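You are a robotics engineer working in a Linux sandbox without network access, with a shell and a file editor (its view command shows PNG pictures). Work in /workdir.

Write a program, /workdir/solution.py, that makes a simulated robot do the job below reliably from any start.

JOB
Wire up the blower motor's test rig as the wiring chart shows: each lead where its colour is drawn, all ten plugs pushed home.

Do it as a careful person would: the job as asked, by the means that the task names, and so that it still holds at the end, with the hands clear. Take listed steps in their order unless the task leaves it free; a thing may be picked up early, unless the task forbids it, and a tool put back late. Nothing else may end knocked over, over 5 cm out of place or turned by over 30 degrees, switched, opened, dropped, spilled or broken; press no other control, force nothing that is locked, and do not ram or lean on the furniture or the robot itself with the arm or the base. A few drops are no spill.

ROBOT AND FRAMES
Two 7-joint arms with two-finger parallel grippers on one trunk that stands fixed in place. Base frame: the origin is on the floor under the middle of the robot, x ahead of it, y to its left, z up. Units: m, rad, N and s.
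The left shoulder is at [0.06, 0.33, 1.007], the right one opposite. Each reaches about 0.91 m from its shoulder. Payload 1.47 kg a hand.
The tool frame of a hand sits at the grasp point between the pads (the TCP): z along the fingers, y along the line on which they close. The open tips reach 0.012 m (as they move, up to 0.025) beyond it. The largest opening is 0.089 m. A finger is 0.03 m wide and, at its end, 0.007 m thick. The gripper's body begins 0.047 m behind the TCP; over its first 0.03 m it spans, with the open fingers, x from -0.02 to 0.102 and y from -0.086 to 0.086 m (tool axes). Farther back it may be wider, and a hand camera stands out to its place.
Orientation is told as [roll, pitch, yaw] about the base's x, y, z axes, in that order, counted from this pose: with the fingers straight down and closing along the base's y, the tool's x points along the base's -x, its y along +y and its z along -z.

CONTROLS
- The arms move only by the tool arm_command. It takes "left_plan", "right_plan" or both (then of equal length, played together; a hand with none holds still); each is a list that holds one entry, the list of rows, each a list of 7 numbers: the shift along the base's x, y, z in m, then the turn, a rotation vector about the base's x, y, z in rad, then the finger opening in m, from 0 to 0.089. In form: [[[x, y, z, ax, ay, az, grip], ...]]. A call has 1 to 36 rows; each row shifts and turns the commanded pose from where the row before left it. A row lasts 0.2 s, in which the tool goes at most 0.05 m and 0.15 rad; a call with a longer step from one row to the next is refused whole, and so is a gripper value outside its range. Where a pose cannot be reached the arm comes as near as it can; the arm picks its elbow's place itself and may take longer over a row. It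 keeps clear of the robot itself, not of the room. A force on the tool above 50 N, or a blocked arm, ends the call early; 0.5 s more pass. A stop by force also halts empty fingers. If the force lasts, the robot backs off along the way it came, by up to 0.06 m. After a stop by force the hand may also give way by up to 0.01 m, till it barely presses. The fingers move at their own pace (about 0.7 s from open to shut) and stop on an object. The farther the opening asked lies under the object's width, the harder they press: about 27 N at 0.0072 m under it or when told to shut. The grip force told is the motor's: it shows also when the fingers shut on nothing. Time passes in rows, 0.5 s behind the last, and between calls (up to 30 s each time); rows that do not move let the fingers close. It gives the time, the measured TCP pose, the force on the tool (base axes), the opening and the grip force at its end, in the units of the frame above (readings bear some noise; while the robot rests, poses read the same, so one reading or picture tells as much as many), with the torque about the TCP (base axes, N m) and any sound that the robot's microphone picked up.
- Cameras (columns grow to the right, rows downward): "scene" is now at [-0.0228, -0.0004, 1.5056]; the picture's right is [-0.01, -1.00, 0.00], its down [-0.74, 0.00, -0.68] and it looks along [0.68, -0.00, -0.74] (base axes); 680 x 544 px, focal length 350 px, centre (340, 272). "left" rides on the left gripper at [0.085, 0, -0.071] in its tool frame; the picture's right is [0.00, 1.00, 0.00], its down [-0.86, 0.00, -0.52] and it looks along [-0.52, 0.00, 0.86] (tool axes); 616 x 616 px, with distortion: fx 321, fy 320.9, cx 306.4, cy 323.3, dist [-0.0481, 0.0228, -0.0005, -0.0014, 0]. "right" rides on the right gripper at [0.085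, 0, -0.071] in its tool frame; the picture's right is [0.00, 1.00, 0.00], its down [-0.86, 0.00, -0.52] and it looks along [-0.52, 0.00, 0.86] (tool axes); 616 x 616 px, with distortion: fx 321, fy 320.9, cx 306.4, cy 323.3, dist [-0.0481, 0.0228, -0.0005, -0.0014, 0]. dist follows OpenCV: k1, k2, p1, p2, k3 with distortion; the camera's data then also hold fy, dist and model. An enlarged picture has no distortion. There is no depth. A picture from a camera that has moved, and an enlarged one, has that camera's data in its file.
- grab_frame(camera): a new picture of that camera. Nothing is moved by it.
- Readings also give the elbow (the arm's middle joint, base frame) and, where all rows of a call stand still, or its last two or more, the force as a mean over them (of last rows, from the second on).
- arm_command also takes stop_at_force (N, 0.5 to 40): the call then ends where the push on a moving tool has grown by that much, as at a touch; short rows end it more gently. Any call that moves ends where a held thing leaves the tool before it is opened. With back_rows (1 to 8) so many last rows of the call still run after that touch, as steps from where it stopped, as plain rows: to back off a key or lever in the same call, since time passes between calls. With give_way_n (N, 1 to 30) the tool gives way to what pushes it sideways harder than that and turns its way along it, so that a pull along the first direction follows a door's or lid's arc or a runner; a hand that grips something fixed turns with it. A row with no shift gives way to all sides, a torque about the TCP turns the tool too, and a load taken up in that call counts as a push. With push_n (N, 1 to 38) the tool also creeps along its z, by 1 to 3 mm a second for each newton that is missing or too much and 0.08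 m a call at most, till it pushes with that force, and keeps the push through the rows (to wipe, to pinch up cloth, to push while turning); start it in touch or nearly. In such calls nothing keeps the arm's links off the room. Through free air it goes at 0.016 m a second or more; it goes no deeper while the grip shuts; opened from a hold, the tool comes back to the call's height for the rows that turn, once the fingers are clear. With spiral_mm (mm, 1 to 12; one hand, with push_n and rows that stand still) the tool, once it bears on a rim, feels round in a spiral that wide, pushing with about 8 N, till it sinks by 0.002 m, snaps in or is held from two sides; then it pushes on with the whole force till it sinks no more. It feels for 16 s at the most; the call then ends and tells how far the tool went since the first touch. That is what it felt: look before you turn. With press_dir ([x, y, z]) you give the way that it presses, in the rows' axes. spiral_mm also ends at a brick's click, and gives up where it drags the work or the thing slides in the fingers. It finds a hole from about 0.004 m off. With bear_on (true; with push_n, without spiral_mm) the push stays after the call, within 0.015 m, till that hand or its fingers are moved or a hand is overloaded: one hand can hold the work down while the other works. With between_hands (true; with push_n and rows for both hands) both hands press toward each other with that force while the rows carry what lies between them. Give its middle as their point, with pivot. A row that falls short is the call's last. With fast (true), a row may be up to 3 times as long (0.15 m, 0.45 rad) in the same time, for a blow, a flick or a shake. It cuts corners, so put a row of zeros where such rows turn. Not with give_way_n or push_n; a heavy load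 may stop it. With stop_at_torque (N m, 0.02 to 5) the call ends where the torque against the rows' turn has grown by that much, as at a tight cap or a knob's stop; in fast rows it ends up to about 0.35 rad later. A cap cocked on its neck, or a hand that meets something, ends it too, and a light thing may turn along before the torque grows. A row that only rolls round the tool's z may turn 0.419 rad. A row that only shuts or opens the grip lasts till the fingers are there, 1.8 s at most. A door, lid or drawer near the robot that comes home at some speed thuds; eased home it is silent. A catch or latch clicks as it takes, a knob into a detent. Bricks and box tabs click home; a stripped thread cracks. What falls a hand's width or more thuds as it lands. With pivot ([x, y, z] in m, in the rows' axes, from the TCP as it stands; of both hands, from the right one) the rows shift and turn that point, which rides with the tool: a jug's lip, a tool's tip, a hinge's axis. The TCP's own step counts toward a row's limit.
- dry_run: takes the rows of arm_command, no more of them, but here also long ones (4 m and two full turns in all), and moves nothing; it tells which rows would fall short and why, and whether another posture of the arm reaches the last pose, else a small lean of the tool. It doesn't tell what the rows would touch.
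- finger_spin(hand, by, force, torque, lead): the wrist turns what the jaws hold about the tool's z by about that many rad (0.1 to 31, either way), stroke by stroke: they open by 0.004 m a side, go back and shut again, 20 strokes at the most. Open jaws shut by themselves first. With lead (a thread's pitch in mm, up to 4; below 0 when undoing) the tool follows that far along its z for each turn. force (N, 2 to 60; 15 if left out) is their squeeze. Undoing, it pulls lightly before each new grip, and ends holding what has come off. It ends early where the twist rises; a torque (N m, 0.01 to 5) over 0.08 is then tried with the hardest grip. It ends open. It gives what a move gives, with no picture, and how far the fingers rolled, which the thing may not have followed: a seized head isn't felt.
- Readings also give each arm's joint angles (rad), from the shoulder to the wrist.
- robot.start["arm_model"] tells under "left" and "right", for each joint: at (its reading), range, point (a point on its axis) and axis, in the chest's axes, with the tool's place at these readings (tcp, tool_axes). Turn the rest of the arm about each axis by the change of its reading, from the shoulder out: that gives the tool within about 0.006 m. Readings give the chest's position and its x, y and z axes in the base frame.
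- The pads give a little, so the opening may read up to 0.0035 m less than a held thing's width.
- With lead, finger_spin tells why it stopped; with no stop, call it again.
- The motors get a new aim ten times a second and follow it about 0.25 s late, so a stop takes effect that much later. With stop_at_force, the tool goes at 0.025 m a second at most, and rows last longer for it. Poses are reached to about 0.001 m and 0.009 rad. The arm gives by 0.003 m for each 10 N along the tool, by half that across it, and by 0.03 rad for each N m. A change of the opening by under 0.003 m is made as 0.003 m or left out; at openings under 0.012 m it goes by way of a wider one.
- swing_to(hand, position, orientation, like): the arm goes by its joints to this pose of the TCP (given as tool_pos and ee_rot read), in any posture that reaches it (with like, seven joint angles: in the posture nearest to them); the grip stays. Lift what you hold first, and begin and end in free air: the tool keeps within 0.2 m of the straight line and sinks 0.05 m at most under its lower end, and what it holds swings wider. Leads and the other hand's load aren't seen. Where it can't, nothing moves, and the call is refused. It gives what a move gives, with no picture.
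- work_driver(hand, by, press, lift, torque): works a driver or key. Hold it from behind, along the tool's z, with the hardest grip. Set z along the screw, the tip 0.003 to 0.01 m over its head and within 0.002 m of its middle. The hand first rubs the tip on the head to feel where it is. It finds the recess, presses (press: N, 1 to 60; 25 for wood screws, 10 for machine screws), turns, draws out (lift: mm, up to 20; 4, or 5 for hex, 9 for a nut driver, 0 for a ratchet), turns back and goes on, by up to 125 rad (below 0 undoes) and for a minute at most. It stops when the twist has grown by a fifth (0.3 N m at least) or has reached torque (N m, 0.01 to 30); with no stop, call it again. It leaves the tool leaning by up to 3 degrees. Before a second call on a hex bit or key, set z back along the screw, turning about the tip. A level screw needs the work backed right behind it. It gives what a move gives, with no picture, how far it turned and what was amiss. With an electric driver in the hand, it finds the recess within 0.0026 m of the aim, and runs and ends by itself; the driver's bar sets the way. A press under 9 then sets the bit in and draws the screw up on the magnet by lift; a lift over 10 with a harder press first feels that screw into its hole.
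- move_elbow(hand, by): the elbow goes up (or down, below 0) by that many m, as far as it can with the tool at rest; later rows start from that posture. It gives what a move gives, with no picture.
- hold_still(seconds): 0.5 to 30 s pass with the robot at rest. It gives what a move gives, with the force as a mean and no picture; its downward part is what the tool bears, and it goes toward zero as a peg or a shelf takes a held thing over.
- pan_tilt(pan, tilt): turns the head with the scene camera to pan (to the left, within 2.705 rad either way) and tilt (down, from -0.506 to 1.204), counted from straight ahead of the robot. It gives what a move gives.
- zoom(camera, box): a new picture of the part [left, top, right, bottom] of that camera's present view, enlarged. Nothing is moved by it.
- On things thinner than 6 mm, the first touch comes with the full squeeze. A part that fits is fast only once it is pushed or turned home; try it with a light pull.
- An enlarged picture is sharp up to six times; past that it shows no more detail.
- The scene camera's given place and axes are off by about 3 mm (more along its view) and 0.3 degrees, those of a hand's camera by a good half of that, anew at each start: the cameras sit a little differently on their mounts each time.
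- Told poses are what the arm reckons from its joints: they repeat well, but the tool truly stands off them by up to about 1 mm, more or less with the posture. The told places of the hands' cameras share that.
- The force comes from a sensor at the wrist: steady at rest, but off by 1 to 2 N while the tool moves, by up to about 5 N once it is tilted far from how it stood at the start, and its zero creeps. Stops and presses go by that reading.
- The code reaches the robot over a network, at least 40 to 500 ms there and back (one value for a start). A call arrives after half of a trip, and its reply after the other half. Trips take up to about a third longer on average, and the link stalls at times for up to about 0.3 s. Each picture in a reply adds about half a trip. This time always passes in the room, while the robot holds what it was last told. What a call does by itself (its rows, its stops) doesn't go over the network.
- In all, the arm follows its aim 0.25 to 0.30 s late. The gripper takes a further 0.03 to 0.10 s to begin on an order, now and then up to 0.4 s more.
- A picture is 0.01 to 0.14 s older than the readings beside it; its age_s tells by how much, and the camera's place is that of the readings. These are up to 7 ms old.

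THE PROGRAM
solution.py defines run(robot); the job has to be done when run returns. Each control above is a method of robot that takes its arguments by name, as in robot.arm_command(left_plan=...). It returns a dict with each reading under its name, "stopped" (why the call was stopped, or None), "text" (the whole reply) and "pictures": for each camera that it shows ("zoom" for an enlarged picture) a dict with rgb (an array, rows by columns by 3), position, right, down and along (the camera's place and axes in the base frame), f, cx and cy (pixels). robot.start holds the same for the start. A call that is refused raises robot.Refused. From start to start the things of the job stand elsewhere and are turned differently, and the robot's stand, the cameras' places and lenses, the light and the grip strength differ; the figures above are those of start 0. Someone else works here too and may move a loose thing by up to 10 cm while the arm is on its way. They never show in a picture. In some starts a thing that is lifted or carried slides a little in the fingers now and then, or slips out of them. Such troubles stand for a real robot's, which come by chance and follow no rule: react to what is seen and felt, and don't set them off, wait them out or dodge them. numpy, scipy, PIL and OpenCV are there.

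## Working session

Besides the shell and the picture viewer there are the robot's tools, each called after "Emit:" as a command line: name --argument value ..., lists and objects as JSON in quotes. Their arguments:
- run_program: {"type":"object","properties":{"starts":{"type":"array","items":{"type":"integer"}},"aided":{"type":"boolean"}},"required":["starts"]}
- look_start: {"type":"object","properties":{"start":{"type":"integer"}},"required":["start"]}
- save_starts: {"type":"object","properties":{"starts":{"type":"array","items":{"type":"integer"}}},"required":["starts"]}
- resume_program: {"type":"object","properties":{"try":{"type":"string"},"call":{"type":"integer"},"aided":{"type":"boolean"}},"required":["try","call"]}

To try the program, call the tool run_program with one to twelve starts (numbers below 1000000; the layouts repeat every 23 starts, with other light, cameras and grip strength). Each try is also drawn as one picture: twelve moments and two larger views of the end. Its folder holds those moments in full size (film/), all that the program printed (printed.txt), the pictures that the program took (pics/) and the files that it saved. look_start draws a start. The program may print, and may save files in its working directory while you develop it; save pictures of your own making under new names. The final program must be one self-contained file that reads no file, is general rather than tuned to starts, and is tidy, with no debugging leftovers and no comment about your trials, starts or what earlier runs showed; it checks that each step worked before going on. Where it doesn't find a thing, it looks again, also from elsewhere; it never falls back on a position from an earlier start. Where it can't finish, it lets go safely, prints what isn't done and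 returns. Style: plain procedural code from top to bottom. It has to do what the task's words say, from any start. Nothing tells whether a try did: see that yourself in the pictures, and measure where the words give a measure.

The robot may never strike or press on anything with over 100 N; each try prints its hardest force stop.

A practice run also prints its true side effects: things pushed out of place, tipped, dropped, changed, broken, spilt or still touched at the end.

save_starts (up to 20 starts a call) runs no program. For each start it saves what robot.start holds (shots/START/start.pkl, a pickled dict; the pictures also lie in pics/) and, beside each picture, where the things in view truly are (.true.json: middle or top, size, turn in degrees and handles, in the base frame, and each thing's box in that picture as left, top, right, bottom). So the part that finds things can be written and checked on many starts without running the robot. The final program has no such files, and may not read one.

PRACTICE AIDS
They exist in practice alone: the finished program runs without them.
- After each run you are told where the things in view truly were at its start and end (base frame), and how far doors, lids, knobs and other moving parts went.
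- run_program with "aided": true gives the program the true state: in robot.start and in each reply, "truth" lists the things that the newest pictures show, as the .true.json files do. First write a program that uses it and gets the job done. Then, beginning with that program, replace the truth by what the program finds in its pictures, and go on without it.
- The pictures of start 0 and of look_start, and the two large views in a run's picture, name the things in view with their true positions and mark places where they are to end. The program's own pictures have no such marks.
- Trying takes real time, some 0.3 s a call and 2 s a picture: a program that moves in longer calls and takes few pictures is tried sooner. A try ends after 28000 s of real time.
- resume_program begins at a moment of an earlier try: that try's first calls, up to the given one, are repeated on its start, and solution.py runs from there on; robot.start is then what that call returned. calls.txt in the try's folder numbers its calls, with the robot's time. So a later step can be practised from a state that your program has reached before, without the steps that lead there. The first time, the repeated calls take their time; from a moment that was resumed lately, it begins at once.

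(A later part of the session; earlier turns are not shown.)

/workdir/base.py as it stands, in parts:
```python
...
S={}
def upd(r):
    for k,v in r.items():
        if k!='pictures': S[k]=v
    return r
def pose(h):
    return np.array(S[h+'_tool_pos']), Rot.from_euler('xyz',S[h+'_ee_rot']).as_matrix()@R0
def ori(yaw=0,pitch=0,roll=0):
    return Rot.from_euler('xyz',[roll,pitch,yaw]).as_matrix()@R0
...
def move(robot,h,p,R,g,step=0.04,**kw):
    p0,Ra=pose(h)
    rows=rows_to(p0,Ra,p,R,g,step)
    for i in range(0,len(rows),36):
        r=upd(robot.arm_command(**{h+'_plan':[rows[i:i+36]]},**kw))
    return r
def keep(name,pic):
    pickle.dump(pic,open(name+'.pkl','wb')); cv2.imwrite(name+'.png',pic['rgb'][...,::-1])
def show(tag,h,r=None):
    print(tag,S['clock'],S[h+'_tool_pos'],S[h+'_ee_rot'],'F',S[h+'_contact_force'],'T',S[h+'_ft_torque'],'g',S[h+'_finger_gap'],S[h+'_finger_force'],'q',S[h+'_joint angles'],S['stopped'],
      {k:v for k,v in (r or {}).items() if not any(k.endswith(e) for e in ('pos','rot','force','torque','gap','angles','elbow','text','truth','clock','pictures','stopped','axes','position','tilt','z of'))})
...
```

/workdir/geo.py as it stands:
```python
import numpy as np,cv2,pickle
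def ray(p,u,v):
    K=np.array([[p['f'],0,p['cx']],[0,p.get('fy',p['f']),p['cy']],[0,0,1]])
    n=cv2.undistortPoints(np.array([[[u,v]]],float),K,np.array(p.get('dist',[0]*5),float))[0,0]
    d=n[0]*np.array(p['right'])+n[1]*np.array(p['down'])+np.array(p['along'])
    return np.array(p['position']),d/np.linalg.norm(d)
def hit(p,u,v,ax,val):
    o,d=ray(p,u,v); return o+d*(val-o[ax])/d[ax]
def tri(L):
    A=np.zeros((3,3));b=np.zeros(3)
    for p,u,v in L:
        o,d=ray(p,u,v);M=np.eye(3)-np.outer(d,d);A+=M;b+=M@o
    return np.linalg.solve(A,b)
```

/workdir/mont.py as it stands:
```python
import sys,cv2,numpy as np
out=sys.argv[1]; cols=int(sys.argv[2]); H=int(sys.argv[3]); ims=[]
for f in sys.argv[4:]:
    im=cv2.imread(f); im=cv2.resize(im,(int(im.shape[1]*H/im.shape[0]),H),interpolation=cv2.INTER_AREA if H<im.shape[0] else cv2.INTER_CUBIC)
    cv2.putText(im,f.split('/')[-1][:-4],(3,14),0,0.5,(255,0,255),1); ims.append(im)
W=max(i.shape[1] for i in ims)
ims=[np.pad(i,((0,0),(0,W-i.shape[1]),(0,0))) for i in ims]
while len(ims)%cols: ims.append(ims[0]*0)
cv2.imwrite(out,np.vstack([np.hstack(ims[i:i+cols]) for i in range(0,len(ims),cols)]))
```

View /workdir/v/a.png

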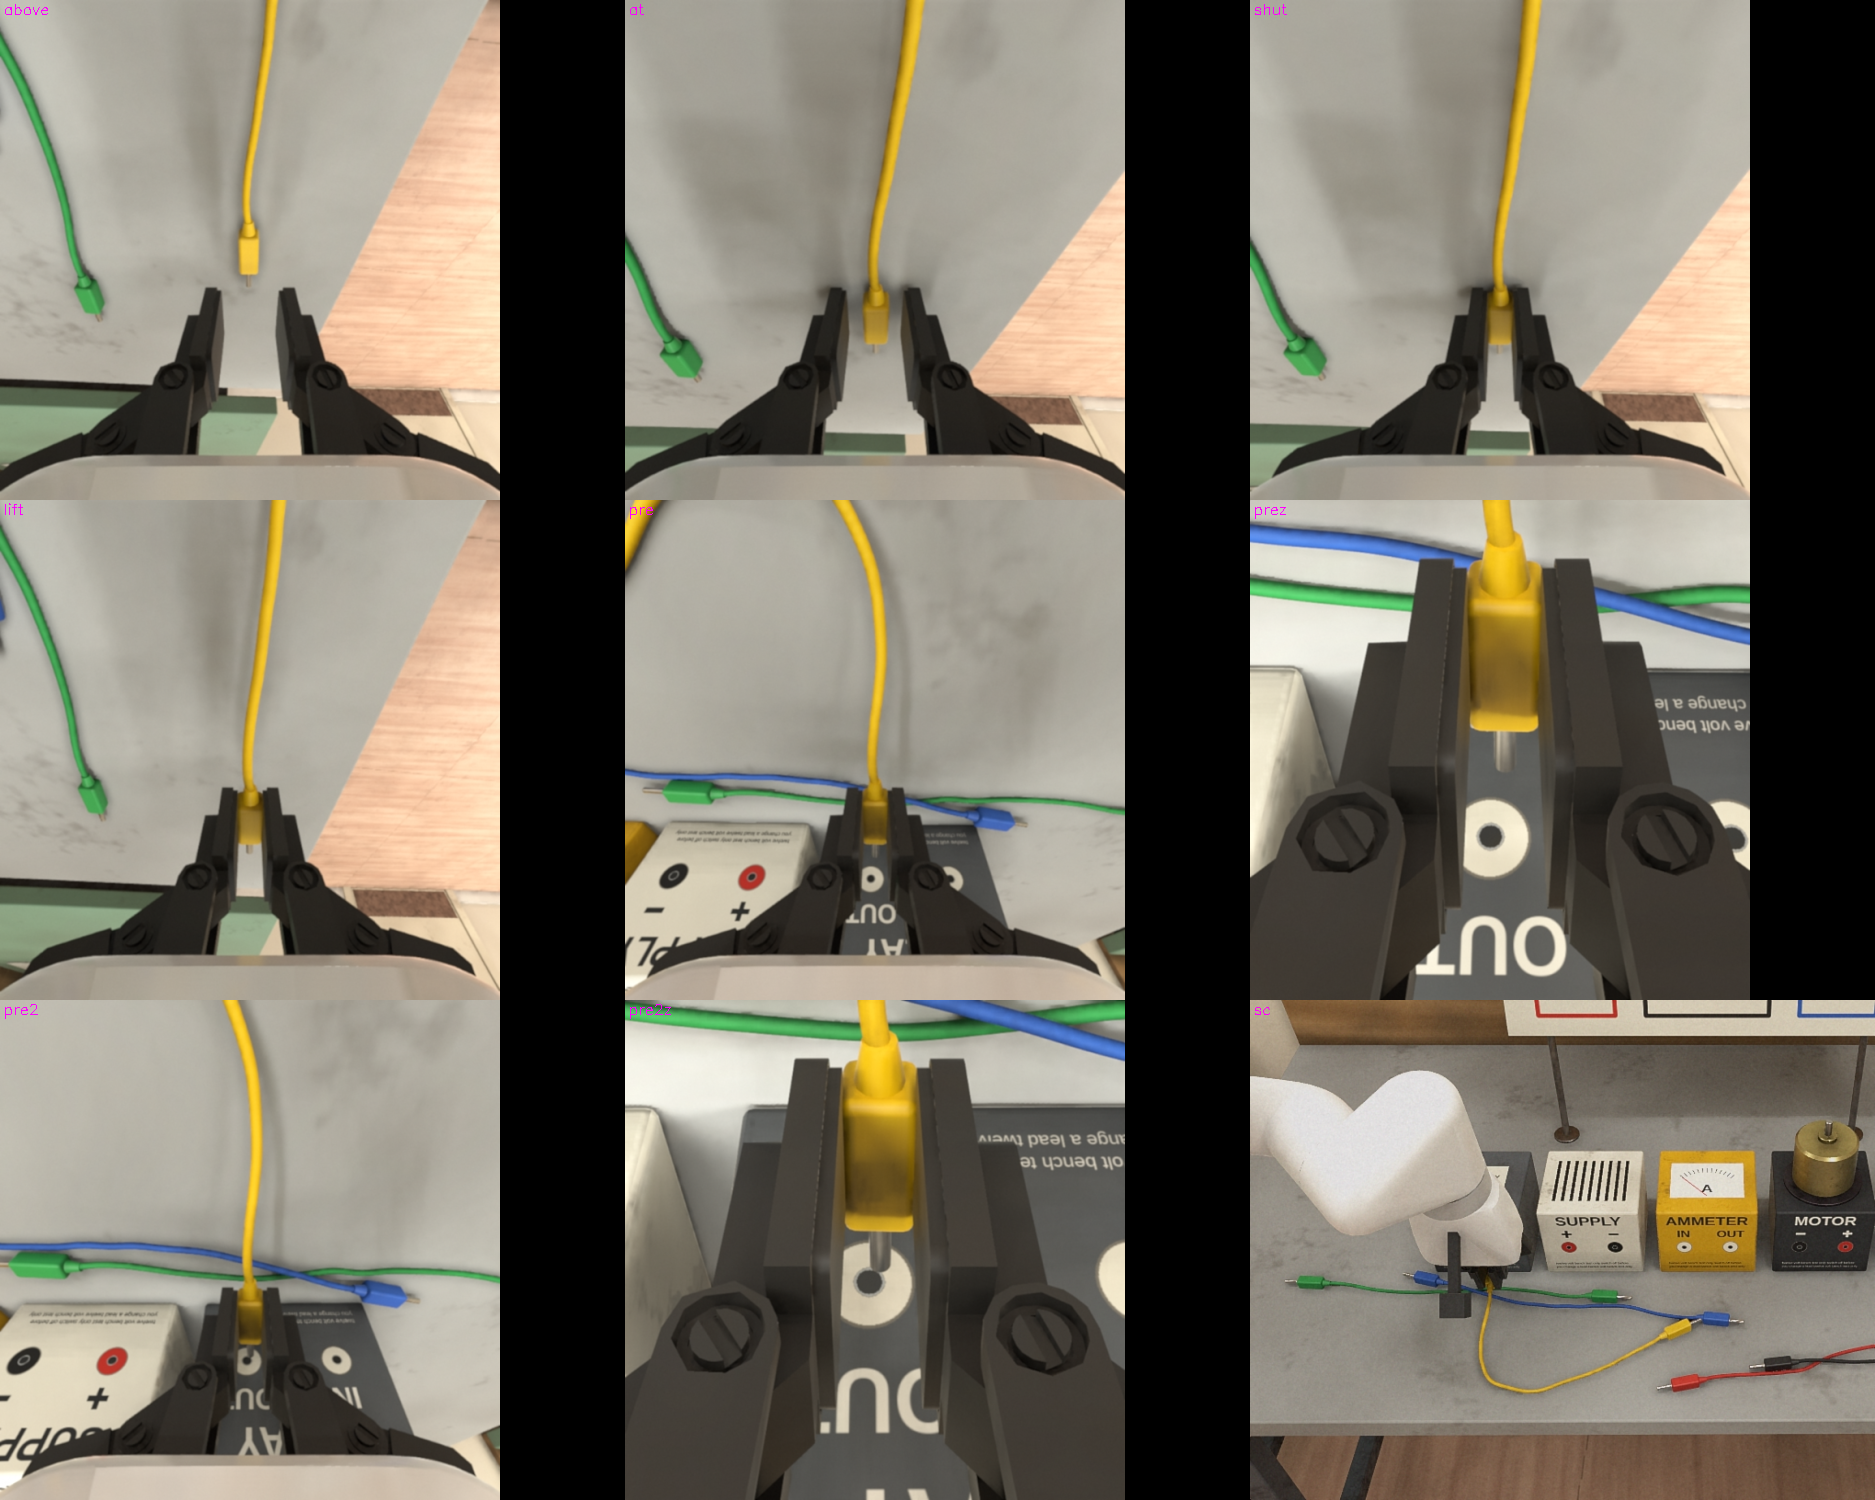

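```bash
cd /workdir; cat >> base.py <<'EOF'
def tplug(col,near):
    L=[t for t in S['truth'] if t['name']==col+' plug']
    return min(L,key=lambda t:np.linalg.norm(np.array(t['centre'])-near))
def tp(col,h):
    p,R=pose(h); t=tplug(col,p)
    return f"c={t['centre']} yaw={t['yaw']} tilt={t['tilt']} intool={np.round(R.T@(np.array(t['centre'])-p),4)}"
EOF
cat base.py > solution.py; cat >> solution.py <<'EOF'
def run(robot):
    upd(robot.start); h='left'
    for thd,back,z0 in [(12,0.004,0.721),(0,0.004,0.721),(6,0.004,0.721),(12,0.0,0.721),(12,0.008,0.721),(20,0.003,0.721),(0,0.004,0.7255)]:
        t=tplug('yellow',np.array([0.555,0.434,0.726]))
        th=np.radians(thd); yaw=np.radians(90+t['yaw']); a=np.array([np.cos(yaw),np.sin(yaw),0])
        c=np.array(t['centre']); front=c+a*0.0065
        R=ori(yaw,-th)
        tip=front-a*(back+0.015*np.cos(th)); tip[2]=z0+0.015*np.sin(th)
        p=tip-0.025*R[:,2]
        print('---',thd,back,z0)
        r=move(robot,h,p+[0,0,0.03],R,0.026)
        r=move(robot,h,p,R,0.026,step=0.01); print('at',S[h+'_tool_pos'],tp('yellow',h))
        r=move(robot,h,p,R,0.0); print('shut',S[h+'_finger_gap'],tp('yellow',h))
        r=move(robot,h,p+[0,0,0.01],R,0.0); print('l1',tp('yellow',h))
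        r=move(robot,h,p+[0,0,0.05],R,0.0); print('l5',tp('yellow',h))
        r=upd(robot.hold_still(seconds=3)); print('wait',tp('yellow',h))
        r=move(robot,h,p+[0,0,0.05],ori(yaw-1.5,-th),0.0); print('turn',tp('yellow',h))
        r=move(robot,h,p+[0,0,0.05],R,0.0); print('turnback',tp('yellow',h))
        r=move(robot,h,p+[0,0,0.002],R,0.0,step=0.02)
        r=move(robot,h,p+[0,0,0.002],R,0.026)
        r=move(robot,h,p+[0,0,0.03],R,0.026)
EOF
```

```text
(no output)
```

Emit:
resume_program --try "004_start0" --call 4 --aided true

```text
start 0: the program ran to its end; ended at 140 s after 77 calls; force stops 0; side effects: rig yellow lead a on the floor; rig yellow lead b on the floor; picture: runs/005_start0/film.png
truly, at the start (base frame, m): green test lead middle [0.66, 0.305, 0.723]; green plug middle [0.671, 0.488, 0.726], turned -4.0 degrees; green plug middle [0.647, 0.122, 0.726], turned 176.0 degrees; red test lead middle [0.563, -0.138, 0.723]; red plug middle [0.522, 0.041, 0.726], turned 13.0 degrees; red plug middle [0.604, -0.316, 0.726], turned -167.0 degrees; blue test lead middle [0.639, 0.173, 0.723]; blue plug middle [0.678, 0.352, 0.726], turned -17.0 degrees; blue plug middle [0.612, -0.009, 0.726], turned 173.0 degrees; black test lead middle [0.57, -0.241, 0.723]; black plug middle [0.548, -0.059, 0.726], turned 6.0 degrees; black plug middle [0.593, -0.423, 0.726], turned -173.0 degrees; yellow test lead middle [0.572, 0.251, 0.723]; yellow plug middle [0.555, 0.434, 0.726], turned 5.0 degrees; yellow plug middle [0.589, 0.069, 0.726], turned -175.0 degrees
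truly, at the end (base frame, m): green test lead middle [0.66, 0.305, 0.723]; green plug middle [0.671, 0.488, 0.726], turned -4.0 degrees; green plug middle [0.647, 0.122, 0.726], turned 176.0 degrees; red test lead middle [0.563, -0.138, 0.723]; red plug middle [0.522, 0.041, 0.726], turned 13.0 degrees; red plug middle [0.604, -0.316, 0.726], turned -167.0 degrees; blue test lead middle [0.639, 0.173, 0.723]; blue plug middle [0.678, 0.352, 0.726], turned -17.0 degrees; blue plug middle [0.612, -0.009, 0.726], turned 173.0 degrees; black test lead middle [0.57, -0.241, 0.723]; black plug middle [0.548, -0.059, 0.726], turned 6.0 degrees; black plug middle [0.593, -0.423, 0.726], turned -173.0 degrees; yellow test lead middle [0.402, 0.389, 0.003]; yellow plug middle [0.354, 0.514, 0.006], turned -20.0 degrees; yellow plug middle [0.564, 0.381, 0.006], turned -72.0 degrees
229]
turnback c=[0.559, 0.437, 0.775] yaw=-32.0 tilt=90 intool=[-0.0125 -0.0001  0.0231]
--- 12 0.0 0.721
at [0.5497, 0.4297, 0.7485] c=[0.56, 0.438, 0.726] yaw=-51.0 tilt=90 intool=[-0.0083  0.0001  0.0248]
shut 0.012 c=[0.56, 0.438, 0.726] yaw=-51.0 tilt=90 intool=[-0.0081  0.0001  0.0251]
l1 c=[0.559, 0.438, 0.736] yaw=-51.0 tilt=90 intool=[-0.0078  0.0004  0.0249]
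l5 c=[0.56, 0.438, 0.776] yaw=-51.0 tilt=90 intool=[-0.0079  0.0001  0.0251]
wait c=[0.56, 0.438, 0.776] yaw=-51.0 tilt=90 intool=[-0.008   0.      0.0248]
turn c=[0.562, 0.424, 0.775] yaw=-119.0 tilt=90 intool=[-0.008   0.0005  0.0256]
turnback c=[0.56, 0.438, 0.776] yaw=-52.0 tilt=90 intool=[-0.0075 -0.0001  0.0253]
--- 12 0.008 0.721
at [0.5414, 0.428, 0.7485] c=[0.56, 0.438, 0.726] yaw=-61.0 tilt=89 intool=[-0.0159 -0.0004  0.0264]
shut 0.012 c=[0.56, 0.438, 0.726] yaw=-60.0 tilt=89 intool=[-0.017   0.0005  0.0264]
l1 c=[0.56, 0.438, 0.737] yaw=-61.0 tilt=89 intool=[-0.0164  0.0001  0.026 ]
l5 c=[0.56, 0.439, 0.777] yaw=-60.0 tilt=89 intool=[-0.0162  0.0007  0.0262]
wait c=[0.56, 0.439, 0.777] yaw=-61.0 tilt=89 intool=[-0.0165  0.0006  0.0257]
turn c=[0.56, 0.417, 0.777] yaw=-119.0 tilt=89 intool=[-0.0163 -0.0005  0.0262]
turnback c=[0.56, 0.439, 0.776] yaw=-61.0 tilt=89 intool=[-0.0165  0.0002  0.0257]
--- 20 0.003 0.721
at [0.5423, 0.4297, 0.7491] c=[0.56, 0.438, 0.726] yaw=-67.0 tilt=88 intool=[-0.0104  0.0008  0.0284]
shut 0.012 c=[0.56, 0.439, 0.727] yaw=-67.0 tilt=88 intool=[-0.0106  0.0004  0.0283]
l1 c=[0.561, 0.439, 0.737] yaw=-67.0 tilt=88 intool=[-0.0108  0.0005  0.0285]
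l5 c=[0.56, 0.438, 0.776] yaw=-67.0 tilt=88 intool=[-0.0111  0.0002  0.0279]
wait c=[0.56, 0.438, 0.776] yaw=-67.0 tilt=88 intool=[-0.0105  0.0001  0.0284]
turn c=[0.56, 0.421, 0.776] yaw=-118.0 tilt=88 intool=[-0.0109  0.0001  0.0283]
turnback c=[0.561, 0.438, 0.777] yaw=-67.0 tilt=90 intool=[-0.0111  0.0003  0.0284]
--- 0 0.004 0.7255
at [0.4948, 0.4291, 0.75] c=[0.564, 0.381, 0.006] yaw=-72.0 tilt=90 intool=[-0.069  -0.0484  0.744 ]
shut 0.0 c=[0.564, 0.381, 0.006] yaw=-72.0 tilt=90 intool=[-0.0684 -0.048   0.7443]
l1 c=[0.564, 0.381, 0.006] yaw=-72.0 tilt=90 intool=[-0.0687 -0.0466  0.7548]
l5 c=[0.564, 0.381, 0.006] yaw=-72.0 tilt=90 intool=[-0.0683 -0.0492  0.7947]
wait c=[0.564, 0.381, 0.006] yaw=-72.0 tilt=90 intool=[-0.0702 -0.0486  0.7941]
turn c=[0.564, 0.381, 0.006] yaw=-72.0 tilt=90 intool=[-0.0827 -0.0032  0.7948]
turnback c=[0.564, 0.381, 0.006] yaw=-72.0 tilt=90 intool=[-0.0697 -0.0498  0.7943]
```

```bash
cd /workdir; cat $(ls -d runs/* | tail -1)/printed.txt
```

```text
--- 12 0.004 0.721
at [0.5568, 0.4171, 0.7478] c=[0.555, 0.434, 0.726] yaw=5.0 tilt=90 intool=[-0.0121  0.0004  0.0248]
shut 0.012 c=[0.556, 0.434, 0.727] yaw=5.0 tilt=91 intool=[-0.0122 -0.0007  0.0246]
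l1 c=[0.555, 0.433, 0.737] yaw=5.0 tilt=90 intool=[-0.0116 -0.0002  0.025 ]
l5 c=[0.555, 0.433, 0.777] yaw=5.0 tilt=91 intool=[-0.0112 -0.0005  0.0245]
wait c=[0.555, 0.433, 0.777] yaw=5.0 tilt=91 intool=[-0.0117 -0.0006  0.0243]
turn c=[0.574, 0.419, 0.777] yaw=-81.0 tilt=91 intool=[-0.0113 -0.0002  0.0246]
turnback c=[0.555, 0.433, 0.777] yaw=5.0 tilt=90 intool=[-0.0121  0.0003  0.0248]
--- 0 0.004 0.721
at [0.554, 0.4237, 0.7457] c=[0.557, 0.436, 0.726] yaw=-12.0 tilt=90 intool=[-0.0127 -0.0004  0.0197]
shut 0.012 c=[0.557, 0.437, 0.726] yaw=-12.0 tilt=90 intool=[-0.0132 -0.0002  0.0198]
l1 c=[0.557, 0.437, 0.736] yaw=-12.0 tilt=90 intool=[-0.0131 -0.      0.0194]
l5 c=[0.558, 0.437, 0.777] yaw=-12.0 tilt=90 intool=[-0.0133 -0.0003  0.0194]
wait c=[0.558, 0.436, 0.777] yaw=-12.0 tilt=90 intool=[-0.0127 -0.0004  0.0193]
turn c=[0.568, 0.422, 0.777] yaw=-98.0 tilt=90 intool=[-0.0132  0.0009  0.02  ]
turnback c=[0.558, 0.438, 0.776] yaw=-12.0 tilt=90 intool=[-0.013  -0.0002  0.0196]
--- 6 0.004 0.721
at [0.5516, 0.4239, 0.7477] c=[0.559, 0.437, 0.726] yaw=-32.0 tilt=90 intool=[-0.0126  0.0007  0.0232]
shut 0.012 c=[0.558, 0.438, 0.726] yaw=-31.0 tilt=90 intool=[-0.0128  0.0002  0.0231]
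l1 c=[0.559, 0.436, 0.735] yaw=-32.0 tilt=90 intool=[-0.0119  0.0001  0.023 ]
l5 c=[0.559, 0.437, 0.776] yaw=-32.0 tilt=90 intool=[-0.0131 -0.0002  0.0229]
wait c=[0.559, 0.437, 0.776] yaw=-32.0 tilt=90 intool=[-0.013  -0.0004  0.0227]
turn c=[0.564, 0.417, 0.777] yaw=-118.0 tilt=90 intool=[-0.0125 -0.0003  0.0229]
turnback c=[0.559, 0.437, 0.775] yaw=-32.0 tilt=90 intool=[-0.0125 -0.0001  0.0231]
--- 12 0.0 0.721
at [0.5497, 0.4297, 0.7485] c=[0.56, 0.438, 0.726] yaw=-51.0 tilt=90 intool=[-0.0083  0.0001  0.0248]
shut 0.012 c=[0.56, 0.438, 0.726] yaw=-51.0 tilt=90 intool=[-0.0081  0.0001  0.0251]
l1 c=[0.559, 0.438, 0.736] yaw=-51.0 tilt=90 intool=[-0.0078  0.0004  0.0249]
l5 c=[0.56, 0.438, 0.776] yaw=-51.0 tilt=90 intool=[-0.0079  0.0001  0.0251]
wait c=[0.56, 0.438, 0.776] yaw=-51.0 tilt=90 intool=[-0.008   0.      0.0248]
turn c=[0.562, 0.424, 0.775] yaw=-119.0 tilt=90 intool=[-0.008   0.0005  0.0256]
turnback c=[0.56, 0.438, 0.776] yaw=-52.0 tilt=90 intool=[-0.0075 -0.0001  0.0253]
--- 12 0.008 0.721
at [0.5414, 0.428, 0.7485] c=[0.56, 0.438, 0.726] yaw=-61.0 tilt=89 intool=[-0.0159 -0.0004  0.0264]
shut 0.012 c=[0.56, 0.438, 0.726] yaw=-60.0 tilt=89 intool=[-0.017   0.0005  0.0264]
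l1 c=[0.56, 0.438, 0.737] yaw=-61.0 tilt=89 intool=[-0.0164  0.0001  0.026 ]
l5 c=[0.56, 0.439, 0.777] yaw=-60.0 tilt=89 intool=[-0.0162  0.0007  0.0262]
wait c=[0.56, 0.439, 0.777] yaw=-61.0 tilt=89 intool=[-0.0165  0.0006  0.0257]
turn c=[0.56, 0.417, 0.777] yaw=-119.0 tilt=89 intool=[-0.0163 -0.0005  0.0262]
turnback c=[0.56, 0.439, 0.776] yaw=-61.0 tilt=89 intool=[-0.0165  0.0002  0.0257]
--- 20 0.003 0.721
at [0.5423, 0.4297, 0.7491] c=[0.56, 0.438, 0.726] yaw=-67.0 tilt=88 intool=[-0.0104  0.0008  0.0284]
shut 0.012 c=[0.56, 0.439, 0.727] yaw=-67.0 tilt=88 intool=[-0.0106  0.0004  0.0283]
l1 c=[0.561, 0.439, 0.737] yaw=-67.0 tilt=88 intool=[-0.0108  0.0005  0.0285]
l5 c=[0.56, 0.438, 0.776] yaw=-67.0 tilt=88 intool=[-0.0111  0.0002  0.0279]
wait c=[0.56, 0.438, 0.776] yaw=-67.0 tilt=88 intool=[-0.0105  0.0001  0.0284]
turn c=[0.56, 0.421, 0.776] yaw=-118.0 tilt=88 intool=[-0.0109  0.0001  0.0283]
turnback c=[0.561, 0.438, 0.777] yaw=-67.0 tilt=90 intool=[-0.0111  0.0003  0.0284]
--- 0 0.004 0.7255
at [0.4948, 0.4291, 0.75] c=[0.564, 0.381, 0.006] yaw=-72.0 tilt=90 intool=[-0.069  -0.0484  0.744 ]
shut 0.0 c=[0.564, 0.381, 0.006] yaw=-72.0 tilt=90 intool=[-0.0684 -0.048   0.7443]
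l1 c=[0.564, 0.381, 0.006] yaw=-72.0 tilt=90 intool=[-0.0687 -0.0466  0.7548]
l5 c=[0.564, 0.381, 0.006] yaw=-72.0 tilt=90 intool=[-0.0683 -0.0492  0.7947]
wait c=[0.564, 0.381, 0.006] yaw=-72.0 tilt=90 intool=[-0.0702 -0.0486  0.7941]
turn c=[0.564, 0.381, 0.006] yaw=-72.0 tilt=90 intool=[-0.0827 -0.0032  0.7948]
turnback c=[0.564, 0.381, 0.006] yaw=-72.0 tilt=90 intool=[-0.0697 -0.0498  0.7943]
```

View /workdir/runs/005_start0/film.png

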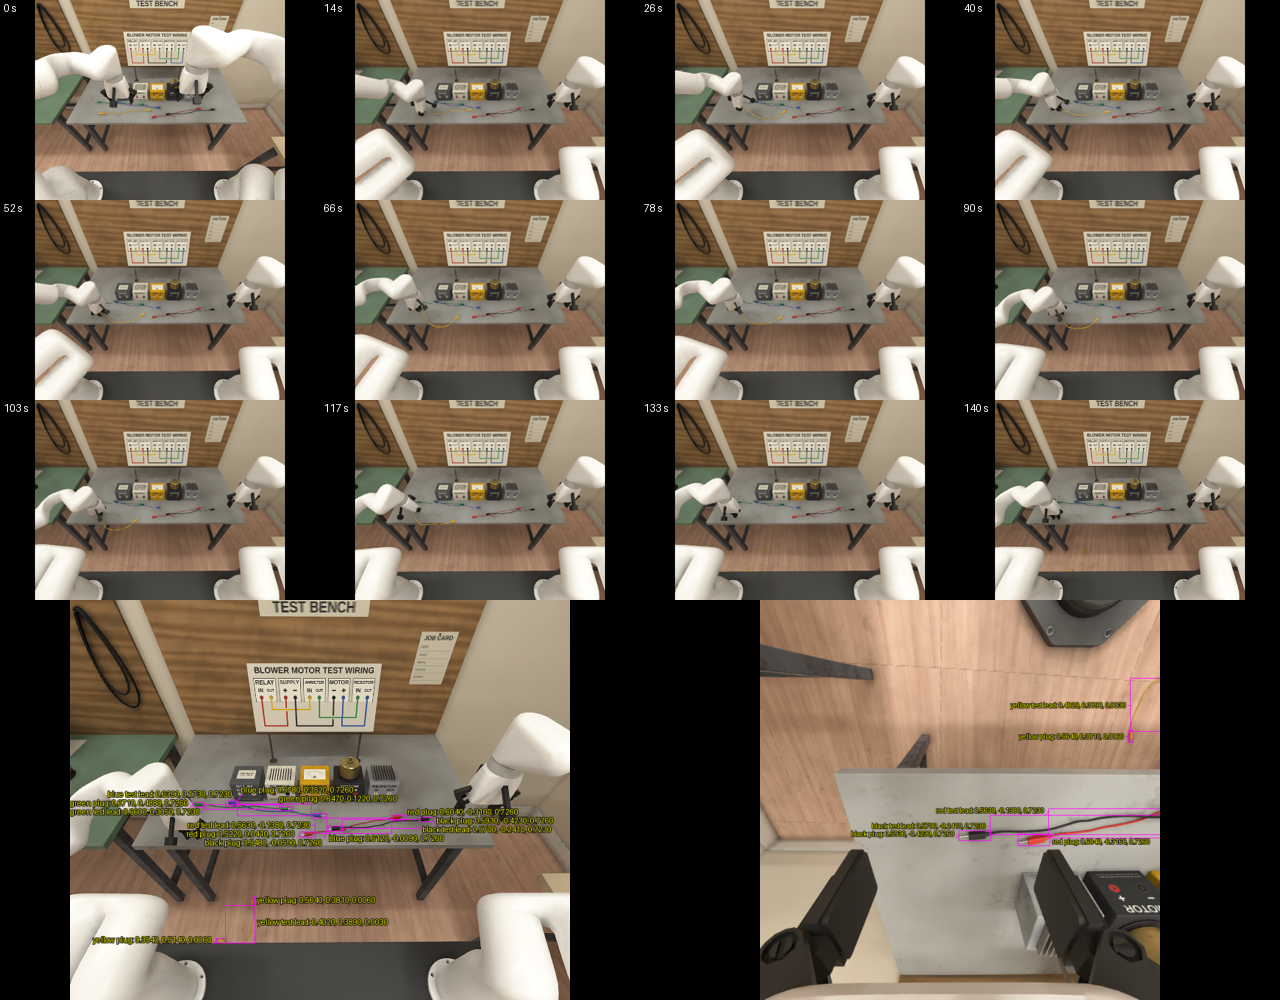

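```bash
cd /workdir; python3 -c "
from geo import *
np.set_printoptions(precision=4,suppress=True)
L=lambda n:pickle.load(open('runs/004_start0/'+n+'.pkl','rb'))
s=616/500
a=L('prez');b=L('pre2z')
print(tri([(a,(1490-1250)*s,336*s),(b,(869-625)*s,281*s)]), hit(b,(869-625)*s,281*s,0,0.693),hit(b,(880-625)*s,272*s,0,0.681))
"
cat base.py > solution.py; cat >> solution.py <<'EOF'
def run(robot):
    upd(robot.start); h='left'
    t=tplug('yellow',np.array([0.555,0.434,0.726]))
    th=np.radians(12); yaw=np.radians(90+t['yaw']); a=np.array([np.cos(yaw),np.sin(yaw),0])
    c=np.array(t['centre']); front=c+a*0.0065
    R=ori(yaw,-th)
    tip=front-a*(0.005+0.015*np.cos(th)); tip[2]=0.721+0.015*np.sin(th)
    p=tip-0.025*R[:,2]
    r=move(robot,h,p+[0,0,0.03],R,0.026)
    r=move(robot,h,p,R,0.026,step=0.01); print('at',S[h+'_tool_pos'],tp('yellow',h))
    pp,RR=pose(h); pin=RR.T@(front+a*0.017-pp); pin[1]=0
    r=move(robot,h,p,R,0.0); print('shut',S[h+'_finger_gap'],tp('yellow',h))
    r=move(robot,h,p+[0,0,0.05],R,0.0); print('l5',tp('yellow',h))
    R=ori(0,-th); sock=np.array([0.692,0.2535,0.7635])
    r=move(robot,h,sock-[0.03,0,0]-R@pin,R,0.0); print('pre',tp('yellow',h))
    r=move(robot,h,sock-[0.006,0,0]-R@pin,R,0.0,step=0.01); print('pre',tp('yellow',h))
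    keep('pre',robot.zoom(camera=h,box=[246,380,366,500])['pictures']['zoom'])
    for i in range(16):
        r=upd(robot.arm_command(left_plan=[[[0.001,0,0,0,0,0,0]]*2+[[0]*7]*2])); show(i,h,r); print('    ',tp('yellow',h))
        if i%3==2: keep(f'in{i:02d}',robot.zoom(camera=h,box=[246,380,366,500])['pictures']['zoom'])
        if S[h+'_contact_force'][0]<-30: break
EOF
```

```text
[0.6905 0.2535 0.765 ] [0.693  0.2533 0.7638] [0.681  0.2555 0.7679]
```

Emit:
resume_program --try "004_start0" --call 4 --aided true

```text
start 0: the program ran to its end; ended at 47 s after 28 calls; force stops 0; side effects: rig yellow lead a is still touched; picture: runs/006_start0/film.png
truly, at the start (base frame, m): green test lead middle [0.66, 0.305, 0.723]; green plug middle [0.671, 0.488, 0.726], turned -4.0 degrees; green plug middle [0.647, 0.122, 0.726], turned 176.0 degrees; red test lead middle [0.563, -0.138, 0.723]; red plug middle [0.522, 0.041, 0.726], turned 13.0 degrees; red plug middle [0.604, -0.316, 0.726], turned -167.0 degrees; blue test lead middle [0.639, 0.173, 0.723]; blue plug middle [0.678, 0.352, 0.726], turned -17.0 degrees; blue plug middle [0.612, -0.009, 0.726], turned 173.0 degrees; black test lead middle [0.57, -0.241, 0.723]; black plug middle [0.548, -0.059, 0.726], turned 6.0 degrees; black plug middle [0.593, -0.423, 0.726], turned -173.0 degrees; yellow test lead middle [0.572, 0.251, 0.723]; yellow plug middle [0.555, 0.434, 0.726], turned 5.0 degrees; yellow plug middle [0.589, 0.069, 0.726], turned -175.0 degrees
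truly, at the end (base frame, m): green test lead middle [0.66, 0.305, 0.723]; green plug middle [0.671, 0.488, 0.726], turned -4.0 degrees; green plug middle [0.647, 0.122, 0.726], turned 176.0 degrees; red test lead middle [0.563, -0.138, 0.723]; red plug middle [0.522, 0.041, 0.726], turned 13.0 degrees; red plug middle [0.604, -0.316, 0.726], turned -167.0 degrees; blue test lead middle [0.639, 0.173, 0.723]; blue plug middle [0.678, 0.352, 0.726], turned -17.0 degrees; blue plug middle [0.612, -0.009, 0.726], turned 172.0 degrees; black test lead middle [0.57, -0.241, 0.723]; black plug middle [0.548, -0.059, 0.726], turned 6.0 degrees; black plug middle [0.593, -0.423, 0.726], turned -173.0 degrees; yellow test lead middle [0.565, 0.181, 0.735]; yellow plug middle [0.683, 0.253, 0.765], turned -90.0 degrees; yellow plug middle [0.6, 0.033, 0.726], turned -139.0 degrees
-0.002, -0.209, -0.002] F [-3.9, 0.1, 1.9] T [0.05, 0.03, 0.02] g 0.012 26.7 q [-0.723, 0.906, 1.016, 1.812, -1.108, 0.833, -2.339] None {}
     c=[0.675, 0.253, 0.764] yaw=-90.0 tilt=92 intool=[-0.0132  0.0002  0.0251]
7 33.4 [0.659, 0.253, 0.786] [-0.002, -0.208, -0.002] F [-5.8, 0.5, 2.5] T [0.06, 0.04, 0.02] g 0.012 26.7 q [-0.717, 0.911, 1.014, 1.803, -1.105, 0.838, -2.344] None {}
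     c=[0.677, 0.253, 0.764] yaw=-90.0 tilt=92 intool=[-0.0131  0.0001  0.0252]
8 35.0 [0.6595, 0.2529, 0.7861] [0.002, -0.203, -0.002] F [-11.3, 1.8, 6.0] T [0.07, 0.06, 0.04] g 0.012 26.6 q [-0.712, 0.913, 1.014, 1.794, -1.1, 0.848, -2.347] None {}
     c=[0.677, 0.253, 0.764] yaw=-90.0 tilt=91 intool=[-0.0127  0.0001  0.0252]
9 36.8 [0.66, 0.2528, 0.7862] [0.0, -0.198, -0.003] F [-13.7, 1.3, 6.6] T [0.06, 0.1, 0.03] g 0.012 26.8 q [-0.709, 0.916, 1.014, 1.789, -1.096, 0.852, -2.353] None {}
     c=[0.678, 0.253, 0.765] yaw=-90.0 tilt=91 intool=[-0.0135  0.0003  0.0243]
10 38.3 [0.6609, 0.2527, 0.7864] [0.004, -0.196, -0.004] F [-17.0, 2.4, 8.1] T [0.1, 0.16, 0.07] g 0.012 26.7 q [-0.703, 0.918, 1.012, 1.78, -1.093, 0.859, -2.356] None {}
     c=[0.678, 0.253, 0.765] yaw=-90.0 tilt=91 intool=[-0.0126  0.0003  0.0243]
11 39.8 [0.6618, 0.253, 0.7864] [0.002, -0.194, -0.004] F [-19.6, 1.9, 8.6] T [0.06, 0.2, 0.06] g 0.012 26.9 q [-0.702, 0.922, 1.012, 1.775, -1.089, 0.862, -2.361] None {}
     c=[0.679, 0.253, 0.765] yaw=-90.0 tilt=91 intool=[-0.0128  0.      0.0243]
12 41.6 [0.6637, 0.2525, 0.7863] [0.004, -0.19, -0.004] F [-19.0, 3.0, 8.2] T [0.07, 0.27, 0.05] g 0.012 26.5 q [-0.695, 0.927, 1.011, 1.763, -1.086, 0.869, -2.365] None {}
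     c=[0.681, 0.253, 0.765] yaw=-90.0 tilt=91 intool=[-0.013   0.0005  0.0242]
13 43.1 [0.6664, 0.2528, 0.7861] [0.002, -0.194, -0.003] F [-16.8, 1.8, 7.3] T [0.06, 0.26, 0.06] g 0.012 26.9 q [-0.691, 0.93, 1.007, 1.754, -1.086, 0.869, -2.37] None {'heard': 'snap'}
     c=[0.683, 0.253, 0.765] yaw=-90.0 tilt=92 intool=[-0.0122  0.0002  0.0239]
14 44.6 [0.6666, 0.2528, 0.7862] [0.004, -0.188, -0.003] F [-23.9, 3.2, 9.9] T [0.12, 0.31, 0.09] g 0.012 26.9 q [-0.686, 0.932, 1.007, 1.747, -1.082, 0.876, -2.372] None {}
     c=[0.683, 0.253, 0.765] yaw=-90.0 tilt=91 intool=[-0.0121  0.0002  0.0239]
15 46.4 [0.6667, 0.2528, 0.7862] [0.003, -0.185, -0.003] F [-26.3, 3.4, 10.8] T [0.13, 0.36, 0.1] g 0.012 26.9 q [-0.684, 0.934, 1.007, 1.744, -1.079, 0.88, -2.375] None {}
     c=[0.683, 0.253, 0.765] yaw=-90.0 tilt=91 intool=[-0.0121  0.0002  0.0238]
```

```bash
cd /workdir; cd $(ls -d runs/* | tail -1); sed 's/ q \[[^]]*\]//' printed.txt; python3 ../../mont.py ../../v/a.png 3 400 pre.png in*.png; tail -30 calls.txt | head -12
```

```text
at [0.5569, 0.4163, 0.7479] c=[0.555, 0.434, 0.726] yaw=5.0 tilt=90 intool=[-0.0129  0.0005  0.0251]
shut 0.012 c=[0.555, 0.433, 0.727] yaw=5.0 tilt=91 intool=[-0.0128  0.0001  0.0251]
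l5 c=[0.555, 0.433, 0.777] yaw=5.0 tilt=91 intool=[-0.0129 -0.0003  0.0244]
pre c=[0.639, 0.254, 0.764] yaw=-90.0 tilt=92 intool=[-0.0127  0.0005  0.0246]
pre c=[0.662, 0.253, 0.764] yaw=-90.0 tilt=92 intool=[-0.0125  0.0001  0.0241]
0 22.2 [0.6469, 0.2537, 0.785] [-0.004, -0.211, -0.003] F [0.0, -0.1, 0.0] T [0.03, -0.01, 0.0] g 0.012 27.1 None {}
     c=[0.665, 0.254, 0.764] yaw=-90.0 tilt=92 intool=[-0.0133  0.0005  0.0243]
1 23.8 [0.6489, 0.2536, 0.7852] [-0.004, -0.211, -0.003] F [-0.1, -0.1, 0.2] T [0.03, -0.01, 0.0] g 0.012 26.4 None {}
     c=[0.667, 0.254, 0.764] yaw=-90.0 tilt=92 intool=[-0.0133  0.0006  0.0245]
2 25.3 [0.6504, 0.2529, 0.7856] [-0.004, -0.211, -0.003] F [-1.8, -1.0, 0.8] T [0.04, -0.01, -0.03] g 0.012 26.5 None {}
     c=[0.668, 0.253, 0.764] yaw=-90.0 tilt=92 intool=[-0.0127  0.0003  0.0248]
3 27.1 [0.6524, 0.253, 0.7856] [-0.004, -0.213, -0.003] F [-0.6, -0.9, 0.2] T [0.03, 0.0, -0.04] g 0.012 26.3 None {}
     c=[0.67, 0.253, 0.764] yaw=-90.0 tilt=92 intool=[-0.0126  0.0002  0.0248]
4 28.6 [0.6538, 0.2532, 0.7858] [-0.002, -0.209, -0.003] F [-3.3, -0.4, 1.1] T [0.03, 0.0, -0.01] g 0.012 27.0 None {}
     c=[0.671, 0.253, 0.764] yaw=-90.0 tilt=92 intool=[-0.0123 -0.0001  0.0249]
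5 30.1 [0.6543, 0.2527, 0.786] [-0.002, -0.208, -0.003] F [-6.3, 0.1, 2.4] T [0.06, 0.02, 0.01] g 0.012 27.6 None {}
     c=[0.672, 0.253, 0.764] yaw=-90.0 tilt=92 intool=[-0.0128  0.0004  0.0252]
6 31.9 [0.6569, 0.2529, 0.7858] [-0.002, -0.209, -0.002] F [-3.9, 0.1, 1.9] T [0.05, 0.03, 0.02] g 0.012 26.7 None {}
     c=[0.675, 0.253, 0.764] yaw=-90.0 tilt=92 intool=[-0.0132  0.0002  0.0251]
7 33.4 [0.659, 0.253, 0.786] [-0.002, -0.208, -0.002] F [-5.8, 0.5, 2.5] T [0.06, 0.04, 0.02] g 0.012 26.7 None {}
     c=[0.677, 0.253, 0.764] yaw=-90.0 tilt=92 intool=[-0.0131  0.0001  0.0252]
8 35.0 [0.6595, 0.2529, 0.7861] [0.002, -0.203, -0.002] F [-11.3, 1.8, 6.0] T [0.07, 0.06, 0.04] g 0.012 26.6 None {}
     c=[0.677, 0.253, 0.764] yaw=-90.0 tilt=91 intool=[-0.0127  0.0001  0.0252]
9 36.8 [0.66, 0.2528, 0.7862] [0.0, -0.198, -0.003] F [-13.7, 1.3, 6.6] T [0.06, 0.1, 0.03] g 0.012 26.8 None {}
     c=[0.678, 0.253, 0.765] yaw=-90.0 tilt=91 intool=[-0.0135  0.0003  0.0243]
10 38.3 [0.6609, 0.2527, 0.7864] [0.004, -0.196, -0.004] F [-17.0, 2.4, 8.1] T [0.1, 0.16, 0.07] g 0.012 26.7 None {}
     c=[0.678, 0.253, 0.765] yaw=-90.0 tilt=91 intool=[-0.0126  0.0003  0.0243]
11 39.8 [0.6618, 0.253, 0.7864] [0.002, -0.194, -0.004] F [-19.6, 1.9, 8.6] T [0.06, 0.2, 0.06] g 0.012 26.9 None {}
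     c=[0.679, 0.253, 0.765] yaw=-90.0 tilt=91 intool=[-0.0128  0.      0.0243]
12 41.6 [0.6637, 0.2525, 0.7863] [0.004, -0.19, -0.004] F [-19.0, 3.0, 8.2] T [0.07, 0.27, 0.05] g 0.012 26.5 None {}
     c=[0.681, 0.253, 0.765] yaw=-90.0 tilt=91 intool=[-0.013   0.0005  0.0242]
13 43.1 [0.6664, 0.2528, 0.7861] [0.002, -0.194, -0.003] F [-16.8, 1.8, 7.3] T [0.06, 0.26, 0.06] g 0.012 26.9 None {'heard': 'snap'}
     c=[0.683, 0.253, 0.765] yaw=-90.0 tilt=92 intool=[-0.0122  0.0002  0.0239]
14 44.6 [0.6666, 0.2528, 0.7862] [0.004, -0.188, -0.003] F [-23.9, 3.2, 9.9] T [0.12, 0.31, 0.09] g 0.012 26.9 None {}
     c=[0.683, 0.253, 0.765] yaw=-90.0 tilt=91 intool=[-0.0121  0.0002  0.0239]
15 46.4 [0.6667, 0.2528, 0.7862] [0.003, -0.185, -0.003] F [-26.3, 3.4, 10.8] T [0.13, 0.36, 0.1] g 0.012 26.9 None {}
     c=[0.683, 0.253, 0.765] yaw=-90.0 tilt=91 intool=[-0.0121  0.0002  0.0238]
3 10.9 s arm_command
4 11.1 s grab_frame
5 12.1 s arm_command
6 13.6 s arm_command
7 14.5 s arm_command
8 15.8 s arm_command
9 19.1 s arm_command
10 20.4 s arm_command
11 20.6 s zoom
12 22.2 s arm_command
13 23.8 s arm_command
14 25.3 s arm_command
```

View /workdir/v/a.png

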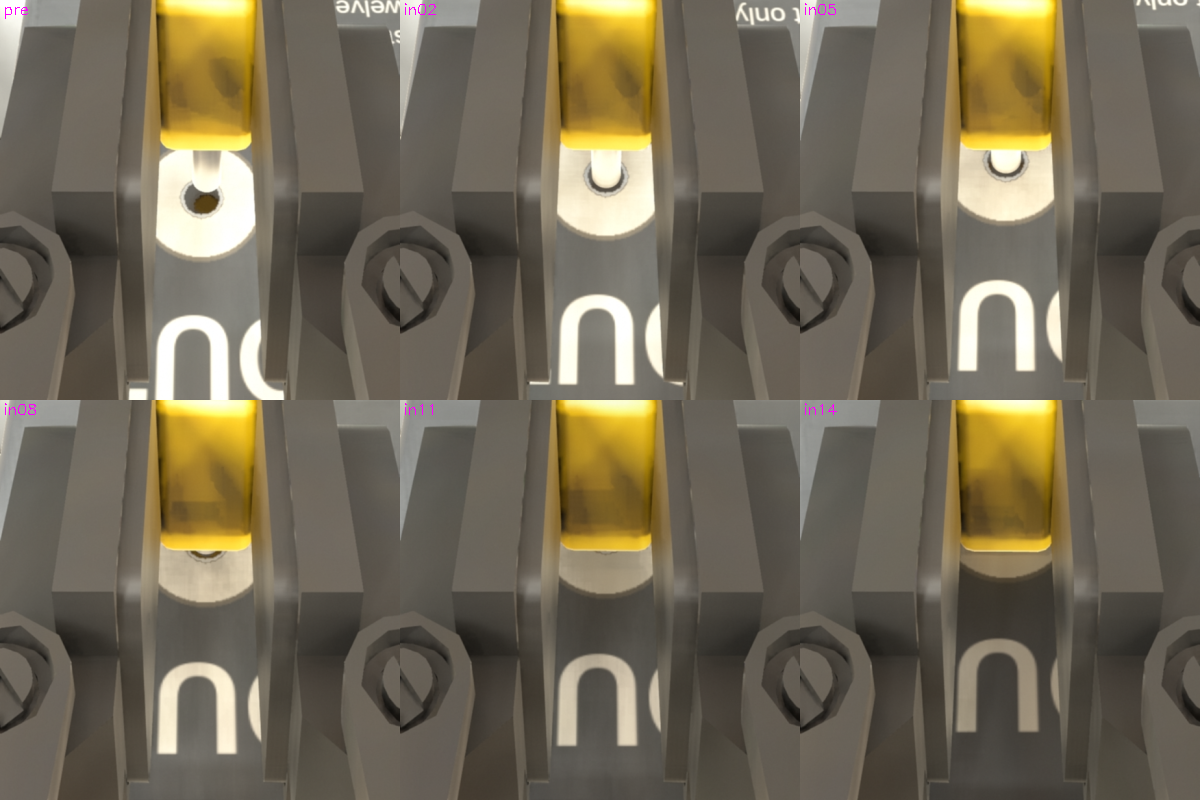

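```bash
cd /workdir; cat base.py > solution.py; cat >> solution.py <<'EOF'
def run(robot):
    upd(robot.start); h='left'
    upd(robot.hold_still(seconds=0.5))
    p0,R=pose(h); R=ori(0,-np.radians(12)); p0=np.array([0.6445,0.2529,0.7856])
    for k,(off,mode) in enumerate([((0,0,0),'plain'),((0,0.0012,0),'plain'),((0,0,0.0012),'plain'),((0,0,-0.0012),'plain'),((0,0.002,0),'plain'),((0,0.002,0.001),'spiral'),((0,-0.001,-0.003),'spiral')]):
        print('-----',off,mode)
        move(robot,h,p0+off,R,0.0,step=0.005); move(robot,h,p0+off,R,0.0); print(tp('yellow',h))
        r=upd(robot.arm_command(left_plan=[[[0.002,0,0,0,0,0,0]]*7],stop_at_force=5)); show('touch',h,r); print('    ',tp('yellow',h))
        if mode=='plain':
            if S[h+'_tool_pos'][0]>0.6515:
                r=upd(robot.arm_command(left_plan=[[[0.002,0,0,0,0,0,0]]*12],stop_at_force=22)); show('push',h,r); print('    ',tp('yellow',h))
        else:
            r=upd(robot.arm_command(left_plan=[[[0]*7]*5],push_n=25,spiral_mm=4,press_dir=[1,0,0])); show('spiral',h,r); print('    ',tp('yellow',h))
        for i in range(5):
            r=upd(robot.arm_command(left_plan=[[[-0.002,0,0,0,0,0,0]]*3+[[0]*7]*2])); show('pull',h,r); print('    ',tp('yellow',h))
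            if S[h+'_tool_pos'][0]<0.647 or S[h+'_contact_force'][0]>30: break
        if S[h+'_tool_pos'][0]>0.65: break
EOF
```

```text
(no output)
```

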